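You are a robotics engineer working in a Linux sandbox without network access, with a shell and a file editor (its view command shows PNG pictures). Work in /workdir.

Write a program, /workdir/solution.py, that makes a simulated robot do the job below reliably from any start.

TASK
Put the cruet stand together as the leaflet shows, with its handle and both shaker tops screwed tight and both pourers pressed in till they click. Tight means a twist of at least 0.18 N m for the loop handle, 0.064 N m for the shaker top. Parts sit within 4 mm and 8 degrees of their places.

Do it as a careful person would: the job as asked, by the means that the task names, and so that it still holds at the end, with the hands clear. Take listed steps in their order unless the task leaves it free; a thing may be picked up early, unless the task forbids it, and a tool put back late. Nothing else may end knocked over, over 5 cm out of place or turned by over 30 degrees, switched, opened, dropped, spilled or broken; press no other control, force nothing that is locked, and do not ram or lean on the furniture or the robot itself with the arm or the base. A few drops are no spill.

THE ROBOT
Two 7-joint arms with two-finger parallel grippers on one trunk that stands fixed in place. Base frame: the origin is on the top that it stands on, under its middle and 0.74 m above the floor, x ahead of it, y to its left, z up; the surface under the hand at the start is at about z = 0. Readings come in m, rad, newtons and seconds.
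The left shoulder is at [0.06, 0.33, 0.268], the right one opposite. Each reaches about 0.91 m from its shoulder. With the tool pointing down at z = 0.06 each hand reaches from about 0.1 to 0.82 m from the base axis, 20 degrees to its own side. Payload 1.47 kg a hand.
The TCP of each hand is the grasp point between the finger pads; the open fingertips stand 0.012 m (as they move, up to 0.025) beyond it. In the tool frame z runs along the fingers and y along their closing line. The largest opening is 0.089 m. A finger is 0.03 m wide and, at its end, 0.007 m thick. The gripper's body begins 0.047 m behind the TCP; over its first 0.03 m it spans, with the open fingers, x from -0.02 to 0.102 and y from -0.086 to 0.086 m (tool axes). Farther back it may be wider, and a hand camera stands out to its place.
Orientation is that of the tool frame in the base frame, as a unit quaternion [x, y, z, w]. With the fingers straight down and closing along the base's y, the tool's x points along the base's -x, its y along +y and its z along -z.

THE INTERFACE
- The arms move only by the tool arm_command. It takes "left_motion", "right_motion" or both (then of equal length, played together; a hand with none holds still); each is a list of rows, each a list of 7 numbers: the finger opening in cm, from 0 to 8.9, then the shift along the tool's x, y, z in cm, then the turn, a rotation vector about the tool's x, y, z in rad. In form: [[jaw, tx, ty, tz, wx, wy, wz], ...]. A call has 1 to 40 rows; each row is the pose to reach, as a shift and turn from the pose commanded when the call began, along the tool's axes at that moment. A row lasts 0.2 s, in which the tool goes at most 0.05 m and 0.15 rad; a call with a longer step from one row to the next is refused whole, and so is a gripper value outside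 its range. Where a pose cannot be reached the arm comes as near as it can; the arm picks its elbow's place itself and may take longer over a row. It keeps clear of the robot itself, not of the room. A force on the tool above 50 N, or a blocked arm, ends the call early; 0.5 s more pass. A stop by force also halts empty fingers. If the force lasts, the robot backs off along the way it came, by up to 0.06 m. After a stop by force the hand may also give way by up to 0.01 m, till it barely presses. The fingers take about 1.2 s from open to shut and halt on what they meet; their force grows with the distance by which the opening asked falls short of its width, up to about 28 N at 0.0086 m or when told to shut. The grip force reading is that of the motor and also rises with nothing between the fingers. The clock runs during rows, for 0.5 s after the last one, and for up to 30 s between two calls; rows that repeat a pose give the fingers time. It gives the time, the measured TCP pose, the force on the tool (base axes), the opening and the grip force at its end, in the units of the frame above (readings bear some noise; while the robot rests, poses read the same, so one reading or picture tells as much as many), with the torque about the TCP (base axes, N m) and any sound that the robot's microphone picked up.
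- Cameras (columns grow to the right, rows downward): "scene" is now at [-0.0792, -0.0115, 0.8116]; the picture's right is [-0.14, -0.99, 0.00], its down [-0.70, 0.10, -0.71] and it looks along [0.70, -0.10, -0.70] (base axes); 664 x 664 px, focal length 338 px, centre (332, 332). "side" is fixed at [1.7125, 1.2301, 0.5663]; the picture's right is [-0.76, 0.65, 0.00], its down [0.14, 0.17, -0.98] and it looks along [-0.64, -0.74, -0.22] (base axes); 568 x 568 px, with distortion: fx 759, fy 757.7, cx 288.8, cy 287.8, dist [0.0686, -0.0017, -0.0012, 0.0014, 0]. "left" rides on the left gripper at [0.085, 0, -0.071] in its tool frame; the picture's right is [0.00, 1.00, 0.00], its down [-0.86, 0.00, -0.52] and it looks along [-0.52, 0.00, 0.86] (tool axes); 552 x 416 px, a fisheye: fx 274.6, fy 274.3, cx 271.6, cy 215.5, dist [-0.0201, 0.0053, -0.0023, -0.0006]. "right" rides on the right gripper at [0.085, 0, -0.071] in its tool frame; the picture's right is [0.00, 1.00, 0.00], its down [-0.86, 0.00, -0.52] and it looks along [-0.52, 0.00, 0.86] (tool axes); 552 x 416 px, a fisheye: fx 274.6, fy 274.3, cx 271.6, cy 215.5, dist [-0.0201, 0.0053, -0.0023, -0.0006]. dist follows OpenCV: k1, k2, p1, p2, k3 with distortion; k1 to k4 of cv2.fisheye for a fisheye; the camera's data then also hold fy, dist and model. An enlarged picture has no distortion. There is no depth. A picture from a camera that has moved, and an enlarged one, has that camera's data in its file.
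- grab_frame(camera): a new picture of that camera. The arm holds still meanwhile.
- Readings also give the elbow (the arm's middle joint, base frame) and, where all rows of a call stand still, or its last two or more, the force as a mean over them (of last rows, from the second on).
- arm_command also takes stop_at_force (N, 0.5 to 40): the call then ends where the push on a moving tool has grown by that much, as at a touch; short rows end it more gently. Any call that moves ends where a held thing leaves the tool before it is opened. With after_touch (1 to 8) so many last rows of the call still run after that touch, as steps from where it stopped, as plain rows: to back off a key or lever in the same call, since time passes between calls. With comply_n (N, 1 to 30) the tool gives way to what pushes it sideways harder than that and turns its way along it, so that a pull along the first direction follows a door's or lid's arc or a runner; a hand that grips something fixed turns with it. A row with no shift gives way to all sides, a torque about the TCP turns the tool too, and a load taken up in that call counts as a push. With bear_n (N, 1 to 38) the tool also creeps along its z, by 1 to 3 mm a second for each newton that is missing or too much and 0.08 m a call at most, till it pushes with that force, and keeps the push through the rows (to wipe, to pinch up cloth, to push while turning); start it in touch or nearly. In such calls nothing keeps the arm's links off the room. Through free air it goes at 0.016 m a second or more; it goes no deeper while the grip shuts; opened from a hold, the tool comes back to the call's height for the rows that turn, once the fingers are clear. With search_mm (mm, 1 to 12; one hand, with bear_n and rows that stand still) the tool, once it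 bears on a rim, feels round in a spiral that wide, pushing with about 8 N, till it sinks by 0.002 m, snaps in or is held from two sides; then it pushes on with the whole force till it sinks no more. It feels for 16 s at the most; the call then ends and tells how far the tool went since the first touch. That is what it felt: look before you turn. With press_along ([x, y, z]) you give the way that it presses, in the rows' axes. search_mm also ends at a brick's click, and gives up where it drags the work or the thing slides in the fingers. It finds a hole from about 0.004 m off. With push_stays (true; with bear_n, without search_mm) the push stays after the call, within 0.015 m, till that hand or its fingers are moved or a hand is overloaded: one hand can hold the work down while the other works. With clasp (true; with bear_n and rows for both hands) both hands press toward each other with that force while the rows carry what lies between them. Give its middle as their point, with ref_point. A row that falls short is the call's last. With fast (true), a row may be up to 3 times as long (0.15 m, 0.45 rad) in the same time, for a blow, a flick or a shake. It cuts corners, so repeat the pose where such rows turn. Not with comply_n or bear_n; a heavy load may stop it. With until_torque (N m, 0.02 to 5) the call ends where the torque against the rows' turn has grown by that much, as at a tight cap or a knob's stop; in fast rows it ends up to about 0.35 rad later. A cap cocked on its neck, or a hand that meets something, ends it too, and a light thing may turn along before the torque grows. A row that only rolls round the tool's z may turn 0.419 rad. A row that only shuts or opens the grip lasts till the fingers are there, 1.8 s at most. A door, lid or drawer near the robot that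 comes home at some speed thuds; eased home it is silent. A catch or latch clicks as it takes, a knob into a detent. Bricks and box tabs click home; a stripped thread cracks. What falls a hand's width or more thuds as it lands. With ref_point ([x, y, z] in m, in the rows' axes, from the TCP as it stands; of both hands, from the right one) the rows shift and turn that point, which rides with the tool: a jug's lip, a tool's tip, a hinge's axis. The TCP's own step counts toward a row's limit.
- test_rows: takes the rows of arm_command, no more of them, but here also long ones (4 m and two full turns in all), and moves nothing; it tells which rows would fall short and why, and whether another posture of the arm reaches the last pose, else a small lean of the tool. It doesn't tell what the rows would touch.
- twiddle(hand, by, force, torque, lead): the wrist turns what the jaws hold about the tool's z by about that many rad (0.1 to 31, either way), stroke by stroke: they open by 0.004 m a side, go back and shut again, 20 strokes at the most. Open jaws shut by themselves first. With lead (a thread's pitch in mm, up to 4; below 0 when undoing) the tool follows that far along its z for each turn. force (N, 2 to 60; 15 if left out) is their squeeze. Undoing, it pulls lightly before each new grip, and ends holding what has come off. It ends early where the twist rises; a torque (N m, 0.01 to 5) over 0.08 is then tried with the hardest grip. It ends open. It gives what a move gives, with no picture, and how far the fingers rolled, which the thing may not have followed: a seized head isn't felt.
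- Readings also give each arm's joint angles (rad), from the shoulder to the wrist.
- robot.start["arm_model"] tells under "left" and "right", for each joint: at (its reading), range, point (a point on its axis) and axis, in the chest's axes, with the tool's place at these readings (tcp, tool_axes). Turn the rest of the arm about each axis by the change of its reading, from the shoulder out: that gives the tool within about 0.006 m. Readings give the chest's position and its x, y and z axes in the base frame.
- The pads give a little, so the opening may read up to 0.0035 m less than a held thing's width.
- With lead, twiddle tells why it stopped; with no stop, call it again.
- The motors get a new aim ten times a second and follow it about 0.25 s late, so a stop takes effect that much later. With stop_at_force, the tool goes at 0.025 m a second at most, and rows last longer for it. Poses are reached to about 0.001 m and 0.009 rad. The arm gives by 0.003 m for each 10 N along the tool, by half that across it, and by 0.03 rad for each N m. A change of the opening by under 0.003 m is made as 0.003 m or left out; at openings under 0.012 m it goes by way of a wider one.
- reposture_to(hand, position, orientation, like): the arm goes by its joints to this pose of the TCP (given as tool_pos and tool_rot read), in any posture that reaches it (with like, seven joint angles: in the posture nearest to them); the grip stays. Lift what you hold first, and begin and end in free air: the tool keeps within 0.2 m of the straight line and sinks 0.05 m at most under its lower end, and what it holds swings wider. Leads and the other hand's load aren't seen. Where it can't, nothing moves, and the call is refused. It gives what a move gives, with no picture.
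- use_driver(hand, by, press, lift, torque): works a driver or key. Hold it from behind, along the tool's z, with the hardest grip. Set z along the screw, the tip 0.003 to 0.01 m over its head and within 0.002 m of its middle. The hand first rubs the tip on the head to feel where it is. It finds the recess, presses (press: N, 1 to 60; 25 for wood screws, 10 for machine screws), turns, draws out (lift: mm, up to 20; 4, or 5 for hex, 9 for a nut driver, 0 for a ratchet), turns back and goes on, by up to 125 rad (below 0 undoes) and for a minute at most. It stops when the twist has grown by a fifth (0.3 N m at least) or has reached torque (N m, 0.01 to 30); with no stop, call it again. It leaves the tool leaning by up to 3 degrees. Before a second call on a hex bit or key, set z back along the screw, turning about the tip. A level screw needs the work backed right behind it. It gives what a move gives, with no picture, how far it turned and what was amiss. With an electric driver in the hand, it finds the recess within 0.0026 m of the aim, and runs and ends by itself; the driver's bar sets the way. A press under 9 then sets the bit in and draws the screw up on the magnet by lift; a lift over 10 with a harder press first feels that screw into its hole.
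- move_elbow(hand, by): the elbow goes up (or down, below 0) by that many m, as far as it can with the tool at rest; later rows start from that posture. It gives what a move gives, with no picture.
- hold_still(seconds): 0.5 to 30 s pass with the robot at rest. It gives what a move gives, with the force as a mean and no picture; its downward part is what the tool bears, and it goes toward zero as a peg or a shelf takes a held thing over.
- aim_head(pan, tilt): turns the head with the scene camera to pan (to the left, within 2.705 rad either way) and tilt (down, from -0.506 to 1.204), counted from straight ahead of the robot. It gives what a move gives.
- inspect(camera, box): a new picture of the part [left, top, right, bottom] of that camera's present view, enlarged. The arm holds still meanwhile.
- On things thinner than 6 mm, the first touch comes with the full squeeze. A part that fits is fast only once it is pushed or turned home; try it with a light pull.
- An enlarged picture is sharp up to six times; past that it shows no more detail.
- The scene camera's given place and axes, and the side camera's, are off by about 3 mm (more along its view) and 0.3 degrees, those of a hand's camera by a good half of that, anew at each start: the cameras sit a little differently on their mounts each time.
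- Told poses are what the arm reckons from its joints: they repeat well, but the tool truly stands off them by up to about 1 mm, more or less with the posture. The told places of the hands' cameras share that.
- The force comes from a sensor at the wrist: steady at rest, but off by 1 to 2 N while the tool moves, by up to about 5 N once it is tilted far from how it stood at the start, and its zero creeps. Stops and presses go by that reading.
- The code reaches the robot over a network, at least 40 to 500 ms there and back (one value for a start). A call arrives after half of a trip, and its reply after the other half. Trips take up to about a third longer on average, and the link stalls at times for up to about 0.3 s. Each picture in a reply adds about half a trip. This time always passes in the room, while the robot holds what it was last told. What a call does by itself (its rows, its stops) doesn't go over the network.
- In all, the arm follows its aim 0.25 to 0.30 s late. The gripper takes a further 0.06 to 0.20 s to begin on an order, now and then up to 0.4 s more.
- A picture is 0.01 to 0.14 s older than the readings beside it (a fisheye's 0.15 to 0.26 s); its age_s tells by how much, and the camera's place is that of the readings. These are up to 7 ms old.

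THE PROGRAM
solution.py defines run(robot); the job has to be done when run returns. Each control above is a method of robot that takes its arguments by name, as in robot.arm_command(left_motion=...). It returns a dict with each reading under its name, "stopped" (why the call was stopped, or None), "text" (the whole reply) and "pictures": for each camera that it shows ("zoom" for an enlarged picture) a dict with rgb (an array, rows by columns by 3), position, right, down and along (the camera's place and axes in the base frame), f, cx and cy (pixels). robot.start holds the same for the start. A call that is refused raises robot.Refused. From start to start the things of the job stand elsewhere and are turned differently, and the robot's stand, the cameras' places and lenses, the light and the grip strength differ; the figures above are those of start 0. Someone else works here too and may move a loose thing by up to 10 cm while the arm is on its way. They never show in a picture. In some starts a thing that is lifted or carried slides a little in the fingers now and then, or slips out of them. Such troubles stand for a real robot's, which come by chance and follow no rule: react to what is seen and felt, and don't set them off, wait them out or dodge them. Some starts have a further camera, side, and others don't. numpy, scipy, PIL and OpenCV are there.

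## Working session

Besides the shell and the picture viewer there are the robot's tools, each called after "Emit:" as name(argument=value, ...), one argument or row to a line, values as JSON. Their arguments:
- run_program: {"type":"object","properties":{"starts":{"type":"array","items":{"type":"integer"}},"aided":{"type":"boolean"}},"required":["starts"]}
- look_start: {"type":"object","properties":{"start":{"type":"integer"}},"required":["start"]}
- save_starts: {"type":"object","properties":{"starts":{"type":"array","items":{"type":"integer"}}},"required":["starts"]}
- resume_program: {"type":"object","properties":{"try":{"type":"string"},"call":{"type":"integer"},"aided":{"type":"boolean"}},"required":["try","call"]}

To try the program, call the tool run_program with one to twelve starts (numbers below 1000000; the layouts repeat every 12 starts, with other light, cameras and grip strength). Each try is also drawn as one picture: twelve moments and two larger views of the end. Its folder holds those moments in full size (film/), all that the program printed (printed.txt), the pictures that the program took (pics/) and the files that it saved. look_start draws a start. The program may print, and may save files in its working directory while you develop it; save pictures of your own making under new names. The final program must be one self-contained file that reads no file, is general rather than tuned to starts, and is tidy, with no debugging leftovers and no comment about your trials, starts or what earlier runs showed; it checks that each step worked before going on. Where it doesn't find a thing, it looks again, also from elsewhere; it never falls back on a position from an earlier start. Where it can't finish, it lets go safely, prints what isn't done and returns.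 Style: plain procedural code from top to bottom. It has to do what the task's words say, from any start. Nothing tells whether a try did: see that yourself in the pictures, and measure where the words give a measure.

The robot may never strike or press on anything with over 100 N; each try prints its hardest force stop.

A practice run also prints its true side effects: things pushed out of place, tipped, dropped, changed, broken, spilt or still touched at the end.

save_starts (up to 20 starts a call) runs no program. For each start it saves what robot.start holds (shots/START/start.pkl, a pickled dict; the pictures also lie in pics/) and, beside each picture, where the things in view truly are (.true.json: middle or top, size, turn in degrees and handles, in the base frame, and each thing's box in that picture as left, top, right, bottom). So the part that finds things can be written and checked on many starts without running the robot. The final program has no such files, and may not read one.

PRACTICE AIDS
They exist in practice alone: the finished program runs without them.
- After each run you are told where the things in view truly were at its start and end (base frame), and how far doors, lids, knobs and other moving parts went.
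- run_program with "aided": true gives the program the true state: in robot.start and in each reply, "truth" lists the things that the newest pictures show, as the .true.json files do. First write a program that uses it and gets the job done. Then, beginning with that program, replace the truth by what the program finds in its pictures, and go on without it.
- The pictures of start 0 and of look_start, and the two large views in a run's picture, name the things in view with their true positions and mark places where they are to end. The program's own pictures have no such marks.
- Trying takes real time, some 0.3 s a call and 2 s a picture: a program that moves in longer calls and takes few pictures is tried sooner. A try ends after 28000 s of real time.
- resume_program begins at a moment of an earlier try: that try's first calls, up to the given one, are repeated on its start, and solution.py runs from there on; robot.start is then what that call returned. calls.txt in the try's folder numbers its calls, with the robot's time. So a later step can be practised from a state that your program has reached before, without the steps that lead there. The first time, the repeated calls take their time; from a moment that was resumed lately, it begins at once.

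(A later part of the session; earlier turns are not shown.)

```bash
cd /workdir; cat dev/p/1_head* dev/p/2_arm* dev/p/3_move*
```

```text
"""Puts the cruet stand together in the leaflet's order.

Lengths are in mm and angles in degrees, in the robot's base frame. A hand's pose
is [x, y, z, yaw, pitch]: with pitch > 0 the wrist leans toward the azimuth yaw,
and the hand's camera is on the far side of the fingers. A thing's pose is
[x, y, z, yaw, tilt] of the middle of its foot; its axis leans by tilt toward yaw.
"""
import cv2
import numpy as np
from scipy.spatial import cKDTree
from scipy.spatial.transform import Rotation

HANDS = ('left', 'right')
PARTS = ('dish', 'carrier', 'oil', 'vinegar', 'holder', 'salt', 'pepper', 'handle',
         'top 1', 'top 2', 'pourer 1', 'pourer 2')
SHAPE = {'oil': 'cruet', 'vinegar': 'cruet', 'salt': 'shaker', 'pepper': 'shaker'}
TRAY_FLOOR, DISH_FLOOR = 4.0, 6.0
TRAY_HALF = np.array([162.5, 132.5])

# Outlines of the round things, as (radius, height) from the foot up.
PROFILE = {
    'dish': [(82, 0), (82, 12)],
    'cruet': [(21, 0), (21, 68), (10.5, 96), (10.5, 110)],
    'shaker': [(16, 0), (16, 50), (12, 50), (12, 61)],
    'holder': [(14, 0), (14, 52), (11, 52), (11, 68)],
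    'top': [(16, 0), (16, 13.5), (10, 17), (3, 18)],
    'pourer': [(6.8, 0), (7, 12), (12, 12), (12, 24), (4, 27), (2.3, 54)],
    'handle': [(8, 0), (8, 48)],
    'socket': [(11.5, 0), (11.5, 12)],
}
# The carrier's rings, as (x, y, outer radius) from its sleeve.
RINGS = {'holder': (0, -51.2, 18), 'salt': (-47.2, -26.2, 20), 'pepper': (47.2, -26.2, 20),
         'oil': (-36.3, 29.9, 25), 'vinegar': (36.3, 29.9, 25)}
# What each part sits on, how far over that thing's foot it is set, and how far it sinks past the rim to get there.
SEATS = {'carrier': ('dish', 6, 82), 'handle': ('dish', 78, 10), **dict.fromkeys(RINGS, ('dish', 6, 33)),
         'top 1': ('salt', 56, 5), 'top 2': ('pepper', 56, 5), 'pourer 1': ('vinegar', 99, 11), 'pourer 2': ('oil', 99, 11)}

state = {}  # the robot, its last reply, and what each hand holds and was last told
things = {}  # name -> pose, as last seen
fitted = []  # the parts that sit on the dish


def shape(name):
    """The kind of body that a name such as 'salt' or 'top 2' stands for."""
    word = name.split()[0]
    return SHAPE.get(word, word)


def turn(yaw, tilt):
    """Rotation matrices: tilt about y, then yaw about z."""
    yaw, tilt = np.broadcast_arrays(np.radians(yaw), np.radians(tilt))
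    c, s, up, out = np.cos(yaw), np.sin(yaw), np.cos(tilt), np.sin(tilt)
    return np.stack([c * up, -s, c * out, s * up, c, s * out, -out, 0 * c, up], -1).reshape(c.shape + (3, 3))


def tool_axes(pose):
    pose = np.asarray(pose, float)
    return turn(pose[..., 3], pose[..., 4] + 180)


def heading(yaw):
    a = np.radians(yaw)
    return np.stack([np.cos(a), np.sin(a), 0 * a], -1)


def wrap(angle, period=360):
    return (angle + period / 2) % period - period / 2


def raised(pose, by):
    return np.asarray(pose, float) + [0, 0, by, 0, 0]


def line(a, b, step):
    """Points from a to b, both included, no farther apart than step."""
    a, b = np.asarray(a, float), np.asarray(b, float)
    return np.linspace(a, b, int(np.ceil(np.linalg.norm(b - a) / step)) + 1)


def grid(*ranges):
    """Every mix of these values, as rows."""
    return np.stack(np.meshgrid(*ranges, indexing='ij'), -1).reshape(-1, len(ranges)).astype(float)


def circle(radius, z, x=0.0, y=0.0, step=4.0):
    count = max(6, int(2 * np.pi * radius / step))
    return heading(np.arange(count) * 360 / count) * radius + [x, y, z]


def frame(half, z):
    """The corners of a rectangle, with the first one once more at the end."""
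    return np.array([[x * half[0], y * half[1], z] for x, y in ((-1, -1), (1, -1), (1, 1), (-1, 1), (-1, -1))], float)


def skin(name):
    """Points on a thing's surface, in its own frame."""
    kind = shape(name)
    outline = PROFILE.get(kind, [])
    parts = [circle(r, z) for a, b in zip(outline, outline[1:]) for r, z in line(a, b, 6)]
    if kind == 'dish':
        parts += [circle(5, z) for z in range(10, 89, 6)]
    if kind == 'carrier':
        parts += [circle(12, z) for z in range(2, 69, 6)]
        parts += [circle(r, z, x, y) for x, y, r in RINGS.values() for z in (0, 33)]
    if kind == 'handle':
        parts += [circle(r, x)[:, ::-1] + [0, 0, 71.5] for r, x in ((24.5, 0), (21, -4), (21, 4))]
    if kind == 'tray':
        rims = frame(TRAY_HALF, 18), frame(TRAY_HALF - 5, 18)
        parts += [line(a, b, 4) for corners in rims for a, b in zip(corners, corners[1:])]
    if kind == 'leaflet':
        parts += [line((97, y, 0), (-53, y, 265), 12) for y in range(-210, 211, 12)]
    return np.vstack(parts)


def placed(points, pose):
    return points @ turn(pose[3], pose[4]).T + pose[:3]


def seat_pose(name):
    base, height, _ = SEATS[name]
    x, y, _ = RINGS.get(name, (0, 0, 0))
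    return np.array([*placed(np.array([x, y, height]), things[base]), things[base][3] + 110 * (name == 'handle'), 0])


def seated(name):
    return name in SEATS and things[name][4] < 5 and np.linalg.norm(things[name][:3] - seat_pose(name)[:3]) < 9


def obstacles(*but):
    clouds = [placed(skin(n), p) for n, p in things.items() if n not in but]
    return np.vstack([np.zeros((1, 3)), state['cloth'], *clouds])


def floor(places):
    """The height of what lies flat at these places: the table, a tray or the dish."""
    places = np.asarray(places, float)[..., :2]
    height = np.zeros(places.shape[:-1])
    for name, pose in things.items():
        local = (places - pose[:2]) @ turn(pose[3], 0)[:2, :2]
        if shape(name) == 'tray':
            height = np.where((np.abs(local) < TRAY_HALF).all(-1), TRAY_FLOOR, height)
        if name == 'dish':
            height = np.where(np.linalg.norm(local, axis=-1) < 80, DISH_FLOOR, height)
    return height


# ---------------------------------------------------------------- arms

def call(control, **args):
    reply = getattr(state['robot'], control)(**args)
    if 'left_tool_pos' in reply:
        state['reply'] = reply
    state['snapped'] |= 'heard: snap' in reply['text']
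    return reply


def reading(hand, what):
    return np.array(state['reply'][f'{hand}_{what}'], float)


def measured(hand):
    """The TCP's place and the tool's axes as they read now."""
    return reading(hand, 'tool_pos') * 1000, Rotation.from_quat(reading(hand, 'tool_rot')).as_matrix()


def width(hand):
    return reading(hand, 'gripper_width') * 1000


def camera_axes(picture):
    return np.array([picture[axis] for axis in ('right', 'down', 'along')]).T


def shoulder(hand):
    return state['model'][hand]['points'][0]


def middle_yaw(hand, place):
    """The yaw at which the last joint is in the middle of its range."""
    d = np.asarray(place, float)[..., :2] - shoulder(hand)[:2]
    return np.degrees(np.arctan2(d[..., 1], d[..., 0])) + (180 if hand == 'left' else -180)


def within_wrist(hand, poses):
    """The same poses, with their yaw counted as the wrist can take it."""
    poses = np.array(poses, float)
    middle = middle_yaw(hand, poses)
    poses[..., 3] = middle + wrap(poses[..., 3] - middle)
    return poses


def actual(hand):
    """The hand's pose as it reads now."""
    place, axes = measured(hand)
    yaw = np.degrees(np.arctan2(-axes[0, 1], axes[1, 1]))
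    near = state['pose'][hand][3]
    pitch = np.degrees(np.arctan2(axes[2, 0], -axes[2, 2]))
    return np.array([*place, near + wrap(yaw - near), pitch])


def begin(robot):
    things.clear()
    fitted.clear()
    state.update(robot=robot, reply=robot.start, model={}, lens={}, pose={}, aim={}, jaw={}, held={},
                 failed=[], doubts=[], loose=None, turned=0.0, sunk=0.0,
                 cloth=np.zeros((0, 3)), snapped=False)
    chest = np.array(robot.start['chest position']) * 1000
    chest_axes = np.array(robot.start['chest axes']).T
    for hand in HANDS:
        arm = robot.start['arm_model'][hand]
        axes = np.array(arm['axis']) @ chest_axes.T
        state['model'][hand] = dict(
            at=np.array(arm['at']), limits=np.array(arm['range']).T,
            points=np.array(arm['point']) * 1000 @ chest_axes.T + chest,
            axes=axes / np.linalg.norm(axes, axis=1, keepdims=True),
            tcp=chest_axes @ arm['tcp'] * 1000 + chest,
            tool=Rotation.from_matrix(chest_axes @ np.array(arm['tool_axes']).T).as_matrix())
        roll = np.degrees(reading(hand, 'joint angles')[6]) * (1 if hand == 'left' else -1)
        state['pose'][hand] = np.array([0, 0, 0, middle_yaw(hand, measured(hand)[0]) + roll, 0])
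        state['pose'][hand] = actual(hand)
        state['aim'][hand] = tcp, tool = measured(hand)
        state['jaw'][hand] = min(89.0, width(hand))
        state['held'][hand] = None
        picture = robot.start['pictures'][hand]
        state['lens'][hand] = dict(
            eye=(1000 * np.array(picture['position']) - tcp) @ tool, axes=tool.T @ camera_axes(picture), f=picture['f'],
            centre=np.array([picture['cx'], picture['cy']]), size=np.array(picture['rgb'].shape[1::-1]))


def forward(hand, joints):
    """For rows of joint angles: the TCP, the tool's axes, and each joint's point and axis."""
    arm = state['model'][hand]
    spin, shift = np.tile(np.eye(3), (len(joints), 1, 1)), np.zeros((len(joints), 3))
    points, axes = [], []
    for j, angle in enumerate((joints - arm['at']).T[..., None, None]):
        points.append(spin @ arm['points'][j] + shift)
        axes.append(spin @ arm['axes'][j])
        skew = np.cross(np.eye(3), arm['axes'][j])
        spin = spin @ (np.eye(3) + np.sin(angle) * skew + (1 - np.cos(angle)) * skew @ skew)
        shift = points[j] - spin @ arm['points'][j]
    return spin @ arm['tcp'] + shift, spin @ arm['tool'], np.stack(points, 1), np.stack(axes, 1)


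def follow(hand, joints, poses, rounds):
    """The joint angles that take the arm on to these poses by the least motion, and how far it falls short."""
    low, high = state['model'][hand]['limits']
    wanted = tool_axes(poses)
    for left in range(rounds, -1, -1):
        tcp, tool, points, axes = forward(hand, joints)
        miss = np.hstack([poses[:, :3] - tcp, 300 * Rotation.from_matrix(wanted @ tool.transpose(0, 2, 1)).as_rotvec()])
        if left:
            gain = np.concatenate([np.cross(axes, tcp[:, None] - points), 300 * axes], 2)
            step = (gain @ np.linalg.solve(gain.transpose(0, 2, 1) @ gain + 100 * np.eye(6), miss[..., None]))[..., 0]
            step /= np.maximum(1, np.abs(step).max(1, keepdims=True) / 0.4)
            joints = np.clip(joints + step, low + 0.1, high - 0.1)
    return joints, np.linalg.norm(miss, axis=1)


def postures(hand, poses):
    """Elbow-up joint angles for these poses, and whether each pose is reached with room to spare."""
    poses = np.atleast_2d(poses)
    side = 1 if hand == 'left' else -1
    middle = middle_yaw(hand, poses)
    joints = np.tile([0, 0.1, 0, 1.8, 0, 1.2, 0], (len(poses), 1))
    joints[:, 0] = -side * np.radians(wrap(middle - 180))
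    joints[:, 6] = side * np.radians(np.clip(poses[:, 3] - middle, -150, 150))
    for share in (0, 0.35, 0.7):
        joints, _ = follow(hand, joints, poses * [1, 1, 1, 1, share], 3)
    joints, short = follow(hand, joints, poses, 6)
    return joints, (short < 0.5) & (joints[:, 3] > 0.85) & (np.abs(joints[:, 6]) < 2.7) & (joints[:, 5] > 0.2)


def arm_room(hand, joints):
    """The gap between the arm and the leaflet. The upper arm bulges to the inner side, next to the shoulder."""
    if 'leaflet' not in things:
        return np.full(len(joints), 100.0)
    _, _, points, axes = forward(hand, joints)
    upper = axes[:, 2] * np.sign(((points[:, 3] - points[:, 1]) * axes[:, 2]).sum(1, keepdims=True))
    facing = heading(np.degrees(joints[:, 0]) * (-1 if hand == 'left' else 1))
    inward = np.cross(facing, [0, 0, 1 if hand == 'left' else -1])
    balls = [points[:, 1] + a * upper + b * inward for a, b in
             ((55, 0), (55, 55), (85, 55), (115, 55), (85, 0), (115, 0), (150, 30), (190, 0), (240, 0))]
    balls += list(np.linspace(points[:, 3], points[:, 5], 8))
    return cKDTree(placed(skin('leaflet'), things['leaflet'])).query(np.array(balls))[0].min(0) - 68


def hand_boxes(opening):
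    """Boxes round the gripper, as rows of x, |y| and height over the TCP, each from and to."""
    o = opening / 2
    t = 55 - np.sqrt(55 ** 2 - (o - 8.5) ** 2)
    return np.array([
        (-15, 15, o, o + 8, t - 24.5, t - 16), (-16, 16, o, o + 15, t - 16, t + 14),
        (-13, 13, 0, o + 27, t + 14, t + 25), (-13, 13, 0, 0.8 * o + 43, t + 25, 40),
        (-13, 13, 0, 0.67 * o + 57, 40, 78), (-28, 30, 0, 52, 47, 80), (-38, 38, 0, 52, 80, 150),
        (-56, -33, 0, 17, 81, 118), (72, 107, 0, 25, 64, 100), (37, 92, 0, 20, 88, 130),
        (-45, 45, 0, 45, 150, 290)])


def hand_skin(boxes, step):
    """Points in and on these boxes of the gripper, in the tool's frame."""
    half = np.vstack([grid(*[line([a], [b], step)[:, 0] for a, b in box.reshape(3, 2)]) for box in boxes])
    return np.vstack([half * [1, 1, -1], half * [1, -1, -1]])


def load(hand):
    """Points on what the hand holds, in the tool's frame."""
    held = state['held'][hand]
    return skin(held['name']) @ held['axes'].T + held['foot'] if held else np.zeros((0, 3))


def room(poses, opening, points):
    """The gap between the gripper at each pose and the nearest of the points, or the floor under its body."""
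    poses = np.atleast_2d(poses)
    boxes = hand_boxes(opening)
    gaps = []
    for pose in poses:
        axes = tool_axes(pose)
        local = (points - pose[:3]) @ axes * [1, 1, -1]
        local[:, 1] = np.abs(local[:, 1])
        local = local[(np.abs(local - [25, 0, 130]) < [125, 130, 200]).all(1)][:, None]
        outside = np.maximum(np.maximum(boxes[:, 0::2] - local, local - boxes[:, 1::2]), 0)
        low = pose[2] + np.minimum(boxes[5:, 0] * axes[2, 0], boxes[5:, 1] * axes[2, 0]) - boxes[5:, 4] * axes[2, 2]
        gaps.append(min(np.sqrt((outside ** 2).sum(-1).min(initial=40 ** 2)), low.min() - TRAY_FLOOR))
    return np.array(gaps)


def merit(hand, poses, opening, points, lift=112):
    """The least gap on the way straight down to each pose; -100 where the arm does not reach or has failed before."""
    poses = np.atleast_2d(poses)
    gaps = np.full(len(poses), 40.0)
    for height in (0, max(lift - 14, 30)):
        joints, good = postures(hand, raised(poses, height))
        gaps = np.minimum(gaps, np.where(good, arm_room(hand, joints), -100))
    for failed in state['failed']:
        gaps[np.abs(poses - failed)[:, [0, 1, 3, 4]].max(1) < 25] = -100
    for height in np.arange(0, lift + 1, 14):
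        good = gaps > 0
        gaps[good] = np.minimum(gaps[good], room(raised(poses[good], height), opening, points))
    return gaps


# ---------------------------------------------------------------- moves

def send(hand, poses, **options):
    """Plays the poses as one call, and keeps track of the pose that the arm has been told."""
    poses = np.atleast_2d(poses)
    place, axes = state['aim'][hand]
    turns = Rotation.from_matrix(axes.T @ tool_axes(poses)).as_rotvec()
    rows = np.hstack([np.full((len(poses), 1), state['jaw'][hand] / 10), (poses[:, :3] - place) @ axes / 10, turns])
    stopped = call('arm_command', **{f'{hand}_motion': rows.tolist()}, **options)['stopped']
    state['pose'][hand] = poses[-1]
    state['aim'][hand] = poses[-1, :3], tool_axes(poses[-1])
    if stopped:
        state['pose'][hand] = poses[len(poses) // 2]
        state['pose'][hand] = actual(hand)
        state['aim'][hand] = measured(hand)
    if state['held'][hand] and state['jaw'][hand] == 0 and width(hand) < 1:
        raise RuntimeError(f'the {state["held"][hand]["name"]} has slipped out of the fingers')
    return stopped


def move(hand, goal, step=35, swing=8, **options):
    """Goes to the goal, or along a list of them, by at most step mm and swing degrees a row.

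    Returns why it stopped, if it did.
    """
    corners = np.vstack([state['pose'][hand], goal])
    spans = np.diff(corners, axis=0)
    rows = np.maximum(np.linalg.norm(spans[:, :3], axis=1) / step, np.linalg.norm(spans[:, 3:], axis=1) / swing)
    rows = np.cumsum(np.append(0, rows + 1e-9))
    ticks = np.linspace(0, rows[-1], int(np.ceil(rows[-1])) + 1)[1:]
    poses = np.column_stack([np.interp(ticks, rows, column) for column in corners.T])
    while len(poses):
        count = min(39, 1 + np.argmax(np.append(np.abs(poses[1:, 3] - state['pose'][hand][3]) > 185, True)))
        stopped = send(hand, np.vstack([poses[:count], poses[count - 1]]), **options)
        if stopped:
            return stopped
        poses = poses[count:]
    return None


def glide(hand, goal, step=35, swing=8):
    """A move through free air. Where the hand ends tells how far off the told pose has crept."""
    stopped = move(hand, goal, step, swing)
    place, axes = measured(hand)
    aim_place, aim_axes = state['aim'][hand]
    off = np.linalg.norm(place - aim_place)
    share = 1 if off > 1.5 else 0.3
    twist = Rotation.from_matrix(axes @ aim_axes.T).as_rotvec()
    state['aim'][hand] = aim_place + share * (place - aim_place), Rotation.from_rotvec(share * twist).as_matrix() @ aim_axes
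    if stopped or off > 25:
        state['pose'][hand] = actual(hand)
        raise RuntimeError(f'the {hand} hand did not get where it should: {stopped or "it fell short"}')
    if off > 1.5:
        move(hand, state['pose'][hand])


def set_jaws(hand, opening):
    """Opens or shuts the fingers; returns the opening that they reach."""
    state['jaw'][hand] = opening
    call('arm_command', **{f'{hand}_motion': [[opening / 10, 0, 0, 0, 0, 0, 0]] * 2})
    return width(hand)


def push(hand, force, rest):
    """Presses till the force on the tool reads about that much more than at rest."""
    for _ in range(5):
        lack = force - (reading(hand, 'ft_force') - rest)
        if abs(lack[2]) < 1.2 and np.abs(lack[:2]).max() < 2:
            break
        move(hand, state['pose'][hand] - [*np.clip(lack * [0.25, 0.25, 0.65], -9, 9), 0, 0], step=4)


def routes(hand, start, goal):
    """Level ways from start to goal: straight or bent, with the hand turning early, late or all along."""
    t = np.linspace(0, 1, 48)[:, None]
    early, late = np.minimum(2 * t, 1), np.maximum(2 * t - 1, 0)
    across = np.cross([0, 0, 1], goal[:3] - start[:3])[:2] / max(np.linalg.norm(goal[:2] - start[:2]), 1)
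    half = (start[:2] + goal[:2]) / 2
    hub = (shoulder(hand) - 480 * heading(middle_yaw(hand, half)))[:2]
    ways = []
    for bend in [half + side * across for side in (0, 50, -50, 110, -110)] + [hub]:
        for share in (t, early, late, np.clip(3 * t - 1, 0, 1)):
            way = start + share * (goal - start)
            way[:, :2] = start[:2] + early * (bend - start[:2]) + late * (goal[:2] - bend)
            ways.append(way)
            if not state['held'][hand] or start[4] * goal[4] < -100:
                ways.append(np.hstack([way[:, :4], start[4] * np.maximum(1 - 3 * t, 0) + goal[4] * np.maximum(3 * t - 2, 0)]))
    return np.array(ways)


def clear_heights(hand, ways):
    """How high the hand has to be along each way, for itself and its load to pass over everything."""
    held = state['held'][hand]
    other = HANDS[hand == 'left']
    points = np.vstack([obstacles(held and held['name']), placed(circle(60, 500), [*state['pose'][other][:3], 0, 0])])
    corner, cell = np.array([-200, -1100]), 4
    heights = np.full((350, 550), DISH_FLOOR, np.float32)
    np.maximum.at(heights, tuple(((points[:, :2] - corner) // cell).astype(int).T), points[:, 2])
    heights = cv2.dilate(heights, cv2.getStructuringElement(cv2.MORPH_ELLIPSE, (7, 7)))
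    body = np.vstack([hand_skin(hand_boxes(max(state['jaw'][hand], width(hand))), 20), load(hand)[::3]])
    needs = []
    for way in ways:
        swept = body @ tool_axes(way).transpose(0, 2, 1)
        cells = np.clip((swept[..., :2] + way[:, None, :2] - corner) // cell, 0, np.array(heights.shape) - 1).astype(int)
        needs.append((heights[cells[..., 0], cells[..., 1]] - swept[..., 2]).max(1) + 18)
    return np.array(needs)


def plan_way(hand, goal):
    """The lowest way to the goal that clears everything, and by how much the arm fails on it."""
    start = state['pose'][hand]
    ways = routes(hand, start, goal)
    needs = clear_heights(hand, ways)
    lengths = np.linalg.norm(np.diff(ways[..., :2], axis=1), axis=2).sum(1)
    count = ways.shape[1]
    if not state['held'][hand]:
        needs[:, count // 4:-count // 4] = np.maximum(needs[:, count // 4:-count // 4], np.minimum(170, lengths[:, None]))
    needs[:, 0], needs[:, -1] = np.maximum(needs[:, 0], start[2]), np.maximum(needs[:, -1], goal[2])
    ramps = np.maximum(np.abs(np.arange(count)[:, None] - np.arange(count)) - 1, 0) * 12
    needs = (needs[:, None] - ramps).max(2)
    ways[..., 2] = np.minimum(np.maximum.accumulate(needs, 1), np.maximum.accumulate(needs[:, ::-1], 1)[:, ::-1])
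    ways = np.concatenate([np.linspace(start, ways[:, 0], 4, axis=1), ways, np.linspace(ways[:, -1], goal, 4, axis=1)], 1)
    joints = [np.tile(reading(hand, 'joint angles'), (len(ways), 1))]
    faults = np.zeros(len(ways))
    for poses in ways.transpose(1, 0, 2):
        angles, short = follow(hand, joints[-1], poses, 2)
        faults = np.max([faults, short - 2, 50 * (np.abs(angles - joints[-1]).max(1) - 0.6)], 0)
        joints.append(angles)
    joints = np.array(joints)
    gaps = arm_room(hand, joints.reshape(-1, 7)).reshape(joints.shape[:2])
    faults = np.maximum(faults, np.minimum(gaps[0], 0) - gaps.min(0))
    strain = 60 * np.maximum(0.9 - joints[..., 3].min(0), 0) + 3 * np.maximum(12 - gaps.min(0), 0)
    strain += 60 * np.maximum(np.abs(joints[-1, :, 2]) - 0.4, 0) + 100 * np.maximum(0.3 - joints[..., 5].min(0), 0)
    best = np.argmin(ways[..., 2].mean(1) + lengths / 10 + strain + 50 * faults)
    return ways[best], faults[best]


def straighten(hand):
    """Lifts the empty hand and sets an elbow that has wandered upright again."""
    pose = raised(state['pose'][hand], max(0, 260 - state['pose'][hand][2]))
    joints, good = postures(hand, pose)
    if good[0] and abs(joints[0, 2] - reading(hand, 'joint angles')[2]) > 0.3:
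        glide(hand, pose)
        call('reposture_to', hand=hand, position=(pose[:3] / 1000).tolist(),
             orientation=Rotation.from_matrix(tool_axes(pose)).as_quat().tolist(), like=joints[0].tolist())
        state['aim'][hand] = pose[:3], tool_axes(pose)


def travel(hand, goal):
    """Takes the hand over everything to the goal."""
    goal = np.asarray(goal, float)
    if np.abs(goal - state['pose'][hand]).max() < 12:
        return glide(hand, goal)
    if not state['held'][hand]:
        straighten(hand)
    way, fault = plan_way(hand, goal)
    if fault > 6:
        state['failed'].append(goal)
        raise RuntimeError(f'the {hand} hand has no way to where it should go')
    glide(hand, way, 25 if state['held'][hand] else 45)


def station(hand, y):
    """A pose high over the table, from which the hand's camera looks down on it."""
    side = 1 if hand == 'left' else -1
    return np.array([470, y * side, 340, 180 * side, 15.0])


def park(hand):
    if np.abs(state['pose'][hand] - station(hand, 480)).max() > 5:
        travel(hand, station(hand, 480))


def use(hand):
    """Gets the other hand out of the way."""
    park(HANDS[hand == 'left'])
```

```bash
cd /workdir; cat dev/p/4_see* 
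```

```text
# ---------------------------------------------------------------- outlines and how well a picture shows them

def rim(radius, z, front, back=None, x=0.0, y=0.0):
    """A round edge. It shows where the face `front` is turned to the eye, and the face `back` away from it.

    A face is given by its normal: 0 outward, 90 up, 180 inward. An edge is a set of rows, each with a point,
    the edge's direction, an offset across the line of sight, and two normals that must face the eye.
    """
    out = circle(radius, 0, step=2 + radius / 10) / radius
    normals = [out * np.cos(a) + [0, 0, np.sin(a)] for a in np.radians([front, front if back is None else back + 180])]
    return np.hstack([out * radius + [x, y, z], np.cross([0, 0, 1], out), 0 * out[:, :1], *normals])


def ridge(a, b, normal=(0, 0, 1), offset=0.0, step=3):
    """A straight edge from a to b."""
    points, along = line(a, b, step), np.subtract(b, a) / np.linalg.norm(np.subtract(b, a))
    return np.array([[*p, *along, offset, *normal, *normal] for p in (points[1:] + points[:-1]) / 2])


def ridges(corners, step=3):
    return np.vstack([ridge(a, b, step=step) for a, b in zip(corners, corners[1:])])


def flanks(radius, a, b):
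    """The two outlines of a round bar from a to b; a and b may be plain heights on the axis."""
    a, b = [p if np.ndim(p) else (0, 0, p) for p in (a, b)]
    return np.vstack([ridge(a, b, (0, 0, 0), side * radius) for side in (1, -1)])


LOOP = heading(np.arange(-150, 151, 10))[:, ::-1] * 20.5 + [0, 0, 71.5]
EDGES = {
    'dish': [rim(82.6, 12, 90), rim(79.6, 12, 90), rim(77.7, 6, 180)],
    'carrier': [ridges(frame((8.9, 8.9), 66.4), 2), ridges(frame((4.5, 4.5), 66.4), 2)] + [
        rim(r - inward, z, face, None, x, y) for x, y, r in RINGS.values()
        for inward, z, face in ((0, 33, 90), (2.4, 33, 90), (0, 24.8, 0), (2.3, 24.8, 180))],
    'handle': [flanks(4, a, b) for a, b in zip(LOOP, LOOP[1:])] + [flanks(7.9, 18, 46)],
    'cruet': [flanks(21, 2, 66), rim(20.5, 0, 0), rim(21, 22.3, 0), rim(21.2, 60.5, 0), rim(20.8, 68.7, 180, 90),
              rim(14.9, 76.3, 90), rim(10.5, 96, 90), rim(10.5, 110, 90), flanks(10.4, 97, 109), flanks(7, 97, 109)],
    'shaker': [flanks(16.1, 2, 48), rim(15.2, 0, 0), rim(16.1, 12.6, 0), rim(16.1, 49.8, 0), rim(16.1, 49.6, 90, 0),
               rim(14.1, 47.4, 90), rim(12, 50.2, 90), rim(12.1, 60.2, 90), flanks(12, 51, 60)],
    'holder': [flanks(13.9, 0, 52), rim(13.8, 0, 0), rim(14, 52, 0), rim(14, 52, 90, 0), rim(13.8, 0, -90, 0)],
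    'top': [flanks(16, 0, 13), rim(16, 0, 0), rim(16, 13.5, 0), rim(16, 13.5, 70, 0), rim(16, 0, -90, 0), rim(13, 0, -90)],
    'pourer': [flanks(6.7, 0, 11), flanks(11.9, 12, 23), flanks(3.2, 28, 37), flanks(2.7, 37, 45), flanks(2.1, 45, 54),
               rim(6.3, 0, 0), rim(6.3, 0, -90, 0), rim(11.8, 12, 0), rim(11.8, 12, -90, 0), rim(11.8, 23.4, 0),
               rim(11.8, 23.4, 75, 0)],
    'socket': [rim(11.5, 12, 90), rim(7.5, 12, 90), rim(11.5, 0, 0)],
    'tray': [ridges(frame(TRAY_HALF, 18), 12)],
    'leaflet': [ridges([(97, -210, 0), (97, 210, 0), (-53, 210, 265), (-53, -210, 265), (97, -210, 0)], 12),
                ridges([(60, -210, 0), (-96, -210, 0), (-96, 210, 0), (60, 210, 0)], 12)],
}
# Where the coloured things show their colour, and that colour as logarithms of red/green, green/blue and brightness.
PAINT = {
    'cruet': [rim(21, 30, 0), rim(21, 42, 0), rim(9, 74, 90)], 'shaker': [rim(16, 20, 0), rim(16, 27, 0)],
    'holder': [rim(14, 6, 0), rim(14, 16, 0), rim(14, 26, 0)], 'top': [rim(8, 17, 90), rim(8, 0, -90), rim(16, 7, 0)],
    'pourer': [rim(12, 18, 0), rim(7, 6, 0), rim(9, 25, 90)], 'socket': [rim(9.5, 12, 90)],
    'tray': [ridges(frame(TRAY_HALF - 20, 4), 40)], 'cloth': [ridge((-1, 0, 20), (1, 0, 20))],
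}
COLOUR = {'oil': (0.17, 1, 4.55), 'vinegar': (0.72, 0, 4.2), 'salt': (0.02, 0.1, 4.9), 'pepper': (0.12, 0.25, 3.6),
          'holder': (-0.4, -0.05, 3.9), 'top': (0.03, 0.09, 4.7), 'pourer': (0.03, 0.08, 3.9),
          'tray': (-0.24, 0.22, 4.5), 'socket': (-0.3, 0.21, 4.3)}


def edges(name):
    """A thing's edges. Once the carrier sits on the dish, the dish is known by both."""
    model = np.vstack(EDGES[shape(name)])
    if name == 'dish' and fitted:
        model = np.vstack([model, edges('carrier') + DISH_FLOOR * np.eye(13)[2]])
    return model


def project(view, points):
    """Columns and rows of the points in the picture."""
    seen = (points - view['eye']) @ view['axes']
    depth = np.maximum(seen[..., 2], 1)
    return view['f'] * seen[..., 0] / depth + view['cx'], view['f'] * seen[..., 1] / depth + view['cy']


def prepare(picture):
    """A picture with its camera in mm, and its edges as thin lines that carry their doubled direction."""
    tone = cv2.GaussianBlur(np.sqrt(picture['rgb'].astype(np.float32) + 8), (0, 0), 1.0)
    gx, gy = cv2.Sobel(tone, -1, 1, 0), cv2.Sobel(tone, -1, 0, 1)
    strength = gx ** 2 + gy ** 2
    channel = strength.argmax(2)[..., None]
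    dx, dy = [(1000 * np.take_along_axis(g, channel, 2)[..., 0]).astype(np.int16) for g in (gx, gy)]
    thin = cv2.Canny(dx, dy, 0, 0, L2gradient=True) > 0
    strength = strength.sum(2)
    weight = thin / (strength + 25 * np.percentile(strength, 30) + 0.5)
    lines = np.dstack([(gx ** 2 - gy ** 2).sum(2), 2 * (gx * gy).sum(2)]) * weight[..., None]
    return dict(rgb=cv2.GaussianBlur(picture['rgb'], (0, 0), 1.0), lines={0: lines.astype(np.float32)},
                eye=1000 * np.array(picture['position']), axes=camera_axes(picture),
                f=picture['f'], cx=picture['cx'], cy=picture['cy'])


def photo(hand, place, size):
    """An enlarged picture from the hand's camera of what lies within size of the place.

    The camera is reckoned from the tool, so that its error is the same when a part is taken and when it is set.
    """
    lens = state['lens'][hand]
    tcp, tool = measured(hand)
    ray = ((place - tcp) @ tool - lens['eye']) @ lens['axes']
    aside = np.linalg.norm(ray[:2]) + 1e-6
    half = min(lens['size'].min() // 2, int(lens['f'] * np.arctan(size / np.linalg.norm(ray))))
    centre = np.clip(lens['centre'] + lens['f'] * np.arctan2(aside, ray[2]) * ray[:2] / aside, half, lens['size'] - half)
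    box = [int(edge) for edge in (*(centre - half), *(centre + half))]
    view = prepare(call('inspect', camera=hand, box=box)['pictures']['zoom'])
    view.update(eye=tcp + tool @ lens['eye'], axes=tool @ lens['axes'])
    return view


def sample(image, columns, rows):
    return cv2.remap(image, columns.astype(np.float32), rows.astype(np.float32), cv2.INTER_LINEAR)


def outline(view, model, poses):
    """For each pose and edge point: its column and row, its doubled direction, and how much it shows."""
    spin = turn(poses[:, 3], poses[:, 4])
    to_camera = (view['axes'].T @ spin).astype(np.float32)
    point, along, front, back = [
        np.moveaxis((to_camera.reshape(-1, 3) @ model[:, i:i + 3].T.astype(np.float32)).reshape(len(poses), 3, -1), 1, 0)
        for i in (0, 3, 7, 10)]
    ray = point + ((poses[:, :3] - view['eye']) @ view['axes']).T[..., None].astype(np.float32)
    shows = ((ray * front).sum(0) <= 0) & ((ray * back).sum(0) <= 0)
    radius = model[:, 6].astype(np.float32)
    if radius.any():
        near = ray - along * (ray * along).sum(0)
        apart = np.maximum((near ** 2).sum(0), 1)
        shows &= apart > radius ** 2
        ray += (np.cross(along, near, axis=0) * np.sqrt(np.abs(apart - radius ** 2)) - near * radius) * (radius / apart)
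    x, y = ray[:2] / np.maximum(ray[2], 1)
    dx, dy = along[0] - x * along[2], along[1] - y * along[2]
    length = np.sqrt(dx ** 2 + dy ** 2) + 1e-6
    columns, rows = view['f'] * x + view['cx'], view['f'] * y + view['cy']
    shows &= (np.minimum(columns, rows) > 0) & (columns < view['rgb'].shape[1] - 1) & (rows < view['rgb'].shape[0] - 1)
    return columns, rows, np.stack([dy ** 2 - dx ** 2, -2 * dx * dy], -1) / length[..., None] ** 2, shows * length


def match(views, model, poses, slack):
    """For each pose, the share of the outline that the pictures show to within about slack mm."""
    found, total, shown = np.zeros((3, len(poses)))
    middles = poses[:, :3] + turn(poses[:, 3], poses[:, 4]) @ model[:, :3].mean(0)
    reach = np.ptp(model[:, :3], axis=0).max() / 2
    for view in views:
        distance = np.linalg.norm(middles - view['eye'], axis=1)
        half = np.array(view['rgb'].shape[1::-1])[:, None] / 2
        inside = np.flatnonzero((np.abs(project(view, middles) - half) < half + reach * view['f'] / distance).all(0))
        if not len(inside):
            continue
        blur = 1.4 ** max(0, round(np.log(slack * view['f'] / distance[inside].mean()) / np.log(1.4)))
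        if blur not in view['lines']:
            view['lines'][blur] = cv2.GaussianBlur(view['lines'][0], (0, 0), blur) * 2.5 * blur
        for part in np.array_split(inside, 1 + len(inside) * len(model) // 50000):
            columns, rows, direction, weight = outline(view, model, poses[part])
            fit = np.minimum(np.einsum('nmi,nmi->nm', sample(view['lines'][blur], columns, rows), direction), 1)
            found[part] += (fit * weight).sum(1) / distance[part] ** 4
            total[part] += weight.sum(1) / distance[part] ** 4
            shown[part] += weight.sum(1)
    return found / (total + 1e-20) * np.minimum(1, shown / (0.35 * len(model)))


def colours(views, name, poses):
    """The mean colour that the pictures show where the thing would show its own."""
    found, total = np.zeros((len(poses), 3)), np.full((len(poses), 1), 1e-3)
    paint = np.vstack(PAINT[shape(name)])
    spin = turn(poses[:, 3], poses[:, 4]).transpose(0, 2, 1)
    for view in views:
        ray = view['eye'] - poses[:, None, :3] - paint[:, :3] @ spin
        columns, rows, _, shows = outline(view, paint, poses)
        weight = (shows > 0) * ((ray * (paint[:, 7:10] @ spin)).sum(-1) / (ray ** 2).sum(-1) * 400) ** 2
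        found += (np.log(sample(view['rgb'], columns, rows) + 8.0) * weight[..., None]).sum(1)
        total += weight.sum(1, keepdims=True)
    return found / total @ np.array([[1, 0, 1 / 3], [-1, 1, 1 / 3], [0, -1, 1 / 3]])


def nearest(view, points):
    """A picture of how far from the eye the body with these points is; infinite where it is not."""
    depths = (points - view['eye']) @ view['axes'][:, 2]
    spots = np.column_stack([*np.clip(project(view, points), -999, 9999), depths])[depths > 20]
    picture = np.full(view['rgb'].shape[:2], 1e6, np.float32)
    for column, row, depth in spots[np.argsort(-spots[:, 2])]:
        cv2.circle(picture, (int(column), int(row)), int(4 * view['f'] / depth + 0.5), depth, -1)
    return picture


def in_sight(view, model, pose, cover):
    """The edges at this pose that the body with the points `cover` does not hide."""
    columns, rows, _, _ = outline(view, model, pose[None])
    depths = (placed(model[:, :3], pose) - view['eye']) @ view['axes'][:, 2]
    shown = sample(nearest(view, cover), columns, rows)[0] > depths - 5
    return model[shown] if shown.mean() > 0.15 else model


def climb(rate, pose, moves, size, least=0.05):
    """The pose near this one that rates best. It tries mixes of the moves, in ever smaller sizes."""
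    mixes = grid(*[[0, -1, 1]] * len(moves)) @ np.array(moves, float)
    for _ in range(60):
        rates = rate(pose + size * mixes, max(size, 0.35))
        pose = pose + size * mixes[np.argmax(rates)]
        if np.argmax(rates) == 0:
            size /= 2
            if size < least:
                break
    return pose, rates.max()
```

```bash
cd /workdir; cat dev/p/5_find* 
```

```text
# ---------------------------------------------------------------- finding things

# The ways in which a thing can rest, as (height of its foot, tilt); the usual way comes first.
RESTS = {'cruet': [(0, 0), (21, 90)], 'shaker': [(0, 0), (16, 90)], 'holder': [(0, 0), (14, 90)],
         'top': [(0, 0), (18, 180), (16, 90)], 'pourer': [(12, 90), (0, 0)], 'handle': [(0, 0), (8, 93)]}
MIDDLE = {'cruet': 40, 'shaker': 28, 'holder': 28, 'handle': 48, 'top': 9, 'pourer': 18}
# The things to look for. The plainest come first, and then no longer mislead the search for the others.
SOUGHT = ('tray 1', 'tray 2', 'dish', 'carrier', 'oil', 'vinegar', 'pepper', 'salt', 'socket 1', 'socket 2',
          'handle', 'top 1', 'top 2', 'holder', 'pourer 1', 'pourer 2')


def middle(name, poses):
    poses = np.asarray(poses)
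    return poses[..., :3] + MIDDLE.get(shape(name), 10) * turn(poses[..., 3], poses[..., 4])[..., 2]


def is_round(name, tilt):
    """Whether the thing looks the same at any yaw."""
    turns = shape(name) in ('carrier', 'handle', 'tray', 'leaflet') or name == 'dish' and fitted
    return not turns and not 5 < tilt < 175


def doubt(name):
    """Notes that the thing may not be where it was seen."""
    state['doubts'].append((name, middle(name, things[name])))


def doubts(name, poses):
    """By how much these poses of the thing are marked down for earlier doubts."""
    near = [np.linalg.norm(middle(name, poses) - place, axis=-1) < 15 for doubted, place in state['doubts'] if doubted == name]
    return 0.12 * sum(near)


def rating(views, name, poses, slack):
    """How well the pictures show the thing at each pose, by its outline and its colour."""
    rates = match(views, edges(name), poses, slack)
    if name.split()[0] in COLOUR:
        gap = np.linalg.norm((colours(views, name, poses) - COLOUR[name.split()[0]]) / [0.15, 0.3, 0.5], axis=1)
        rates -= 0.12 * np.clip(gap - 1.2, 0, 3)
    return rates


def leans(name, pose):
    """Whether an end of a lying pourer may rest on something."""
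    points = obstacles(name)
    axis = placed(line((0, 0, 0), (0, 0, 54), 3), pose)
    return name.startswith('pourer') and cKDTree(points[points[:, 2] > 10, :2]).query(axis[:, :2])[0].min() < 6


def refine(views, name, model, pose, size, slack):
    """The best pose near this one, resting in the same way, and how well its outline shows."""
    moves = [[1, 0, 0, 0, 0], [0, 1, 0, 0, 0]]
    if not is_round(name, pose[4]):
        by = 0.4 if shape(name) in ('tray', 'leaflet') else 1.5
        moves.append([*np.cross(middle(name, pose) - pose[:3], [0, 0, np.radians(by)]), by, 0])
    if shape(name) == 'pourer' and pose[4] > 5:
        if leans(name, pose):
            moves.append([0, 0, MIDDLE['pourer'] * np.radians(3), 0, 3])
        else:
            pose = np.array([*pose[:2], floor(middle(name, pose)) + 12, pose[3], 90])
    return climb(lambda poses, step: match(views, model, poses, max(step, slack)), pose, moves, size, slack / 4)


def scan(views, name, poses, step):
    """The best pose near any of these, which lie about step apart, and its rating."""
    model = edges(name)
    for thin, keep in ((len(model) // 24 | 1, max(3000, len(poses) // 30)), (len(model) // 70 | 1, 1500)):
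        poses = poses[np.argsort(-match(views, model[::thin], poses, step * 0.6))[:keep]]
    rates = rating(views, name, poses, step * 0.6)
    found = []
    for _ in range(8):
        best = poses[np.argmax(rates)]
        found.append(refine(views, name, model, best, step / 2, step / 4)[0])
        rates[(np.linalg.norm(poses[:, :3] - best[:3], axis=1) < 2.5 * step) & (np.abs(wrap(poses[:, 3] - best[3])) < 25)] = -1
    rates = rating(views, name, np.array(found), step / 4) - doubts(name, np.array(found))
    return found[np.argmax(rates)], rates.max()


def search(views, name):
    """Searches the whole table for the thing, in each way that it can rest."""
    step = {'tray': 12, 'dish': 6, 'carrier': 5}.get(shape(name), 4)
    places = grid(np.arange(340, 770, step), np.arange(-680, 720, step), [0], [0], [0])
    trays = np.array([pose for other, pose in things.items() if shape(other) == 'tray' and other != name])
    if shape(name) == 'tray' and len(trays):
        places = places[np.linalg.norm(places[:, :2] - trays[0, :2], axis=1) > 200]
    elif len(trays):
        places = places[places[:, 0] < trays[:, 0].max() + 190]
        places[:, 2] = floor(places) * (name != 'dish')
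    if len(state['cloth']):
        places = places[cKDTree(state['cloth'][:, :2]).query(places[:, :2])[0] > 5]
    found = []
    for height, tilt in RESTS.get(shape(name), [(0, 0)]):
        yaws = np.arange(0, 180, 4) if shape(name) == 'tray' else np.arange(0, 360, 12)
        poses = grid([0], [0], [height], [0] if is_round(name, tilt) else yaws, [tilt])
        poses[:, :2] -= middle(name, poses)[:, :2]
        pose, rate = scan(views, name, (places[:, None] + poses).reshape(-1, 5), step)
        found.append((pose, rate - 0.05 * len(found)))
        if rate > 0.5:
            break
    return max(found, key=lambda item: item[1])


def note(name, pose):
    """Notes where a thing is. It takes along what sits on it."""
    old = things.get(name, pose)
    by = pose[3] - old[3]
    for part in things.keys() & PARTS:
        offset = things[part][:3] - old[:3]
        if offset[2] > 3 and np.linalg.norm(offset[:2]) < (75 if name == 'dish' else 8):
            things[part] = np.array([*placed(offset, [*pose[:3], by, 0]), things[part][3] + by, things[part][4]])
    things[name] = pose


def blank(views, points):
    """Wipes out the edges near these points, which a thing that has been found accounts for."""
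    for view in views:
        free = nearest(view, points) > 1e5
        if not free.all():
            view['lines'] = {0: view['lines'][0] * free[..., None]}


def find_cloth(views):
    """Points over a heap of red cloth, which is taken to rise steeply from its edge."""
    xs, ys = np.arange(250, 800, 6), np.arange(-800, 1000, 6)
    places = grid(xs, ys, [0], [0], [0])
    colour = cv2.GaussianBlur(colours(views, 'cloth', places).reshape(len(xs), len(ys), 3), (0, 0), 1.5)
    red = ((colour[..., 0] > 0.36) & (colour[..., 1] < 0.35)).astype(np.uint8)
    red = cv2.morphologyEx(red, cv2.MORPH_OPEN, cv2.getStructuringElement(cv2.MORPH_ELLIPSE, (13, 13)))
    places[:, 2] = np.minimum(7 * cv2.distanceTransform(red, cv2.DIST_L2, 3).ravel(), 140)
    return places[places[:, 2] > 0, :3]


def find_leaflet():
    """The leaflet stands next to the arms; the head's camera looks down on it."""
    call('aim_head', pan=0, tilt=1.2)
    rows, columns = state['robot'].start['pictures']['scene']['rgb'].shape[:2]
    box = [columns // 5, rows // 5, columns * 4 // 5, rows * 4 // 5]
    view = prepare(call('inspect', camera='scene', box=box)['pictures']['zoom'])
    poses = grid(np.arange(100, 320, 8), np.arange(-400, 400, 8), [0], np.arange(-20, 21, 2), [0])
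    pose, rate = scan([view], 'leaflet', poses, 8)
    if rate > 0.3:
        things['leaflet'] = pose


def account_for(views, name, pose):
    note(name, pose)
    for part in [name] + fitted * (name == 'dish'):
        if shape(part) != 'tray':
            blank(views, placed(skin(part), things[part]))


def identify(views):
    """Checks in these pictures that each thing is where it was, and searches for the others. Returns the missing parts."""
    state['cloth'] = find_cloth(views)
    if len(state['cloth']):
        blank(views, state['cloth'] * [1, 1, 0])
    unknown, missing = [], []
    for name in SOUGHT:
        if name not in fitted:
            known = name in things and name != state['loose'] and not doubts(name, things[name])
            pose, rate = refine(views, name, edges(name), things[name], 2, 1) if known else (None, 0)
            account_for(views, name, pose) if rate > 0.4 else unknown.append(name)
    for name in unknown:
        pose, rate = search(views, name)
        if name == state['loose']:  # these pictures do not tell a part in its seat from that seat
            seat = things[name] if seated(name) else seat_pose(name)
            pose, rate = max((pose, rate), (seat, max(0.31, 0.6 - doubts(name, seat))), key=lambda item: item[1])
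        account_for(views, name, pose) if rate > 0.3 else missing.append(name)
    return [name for name in missing if name in PARTS]


def survey():
    """Looks down on the table with both hands. What is not found is looked for again from elsewhere."""
    if 'leaflet' not in things:
        find_leaflet()
    for shift in ([0, 0, 0, 0, 0], [50, 40, -30, 0, 0], [-30, -40, 0, 0, 10]):
        views = []
        for hand in HANDS:
            use(hand)
            for y in (100, 290, 480):
                travel(hand, station(hand, y) + shift)
                for x, aside in grid([455, 620], [-120, 120]):
                    views.append(photo(hand, np.array([x, state['pose'][hand][1] + aside, 0]), 135))
        missing = identify(views)
        if not missing:
            return
    raise RuntimeError(f'the {missing[0]} is nowhere to be seen')


def fingers(hand):
    """Points on the hand's fingers, in the base frame."""
    tcp, tool = measured(hand)
    return hand_skin(hand_boxes(width(hand) + 4)[:2], 6) @ tool.T + tcp


def locate(view, name, pose, cover):
    """The pose of a thing in a close picture, near the given one, and its rating."""
    model = in_sight(view, edges(name), pose, cover)
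    shifts = np.arange(-8, 9, 2)
    poses = pose + grid(shifts, shifts, [0], [0] if is_round(name, pose[4]) else np.arange(-12, 13, 3), [0])
    rates = match([view], model, poses, 1.2) - 0.015 * seated(name) * np.linalg.norm(poses[:, :2] - pose[:2], axis=1)
    return refine([view], name, model, poses[np.argmax(rates)], 1, 0.4)


def look(hand, name):
    """Finds a thing exactly, in a close picture of where it should be. Returns the picture."""
    view = photo(hand, middle(name, things[name]), 110 if name in ('dish', 'carrier') else 68)
    tcp, tool = measured(hand)
    held = state['held'][hand]
    others = obstacles(name, held and held['name'], name == 'dish' and 'carrier')
    cover = np.vstack([others, fingers(hand), load(hand) @ tool.T + tcp])
    pose, rate = locate(view, name, things[name], cover)
    if shape(name) == 'top' and is_round(name, pose[4]) and not seated(name):
        flipped = np.array([*placed(np.array([0, 0, 18]), pose), pose[3], 180 - pose[4]])
        flipped, better = locate(view, name, flipped, cover)
        if better > max(rate + 0.1, 0.4):
            things[name] = flipped
            raise RuntimeError(f'the {name} lies the other way up')
    if rate < 0.3:
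        doubt(name)
        raise RuntimeError(f'the {name} is not where it should be')
    note(name, pose)
    return view


def calibrate(hand):
    """Looks at the dish from three sides. The part of its place that turns with the hand is the camera's error."""
    use(hand)
    terms, places = [], []
    for yaw in middle_yaw(hand, things['dish']) + np.array([-110, 0, 110]):
        travel(hand, [*things['dish'][:2], 150, yaw, 0])
        views = [look(hand, 'dish')]
        places += list(climb(lambda poses, step: match(views, edges('dish'), poses, step), things['dish'], np.eye(5)[:3], 2)[0][:3])
        terms += list(np.hstack([np.eye(3)[:, :2], -measured(hand)[1]]))
    fit = np.linalg.lstsq(terms, places, rcond=None)[0]
    if np.abs(terms @ fit - places).max() > 1.5:
        raise RuntimeError('the dish has moved between the pictures')
    state['lens'][hand]['eye'] += fit[2:]
    things['dish'][:2] = fit[:2]
```

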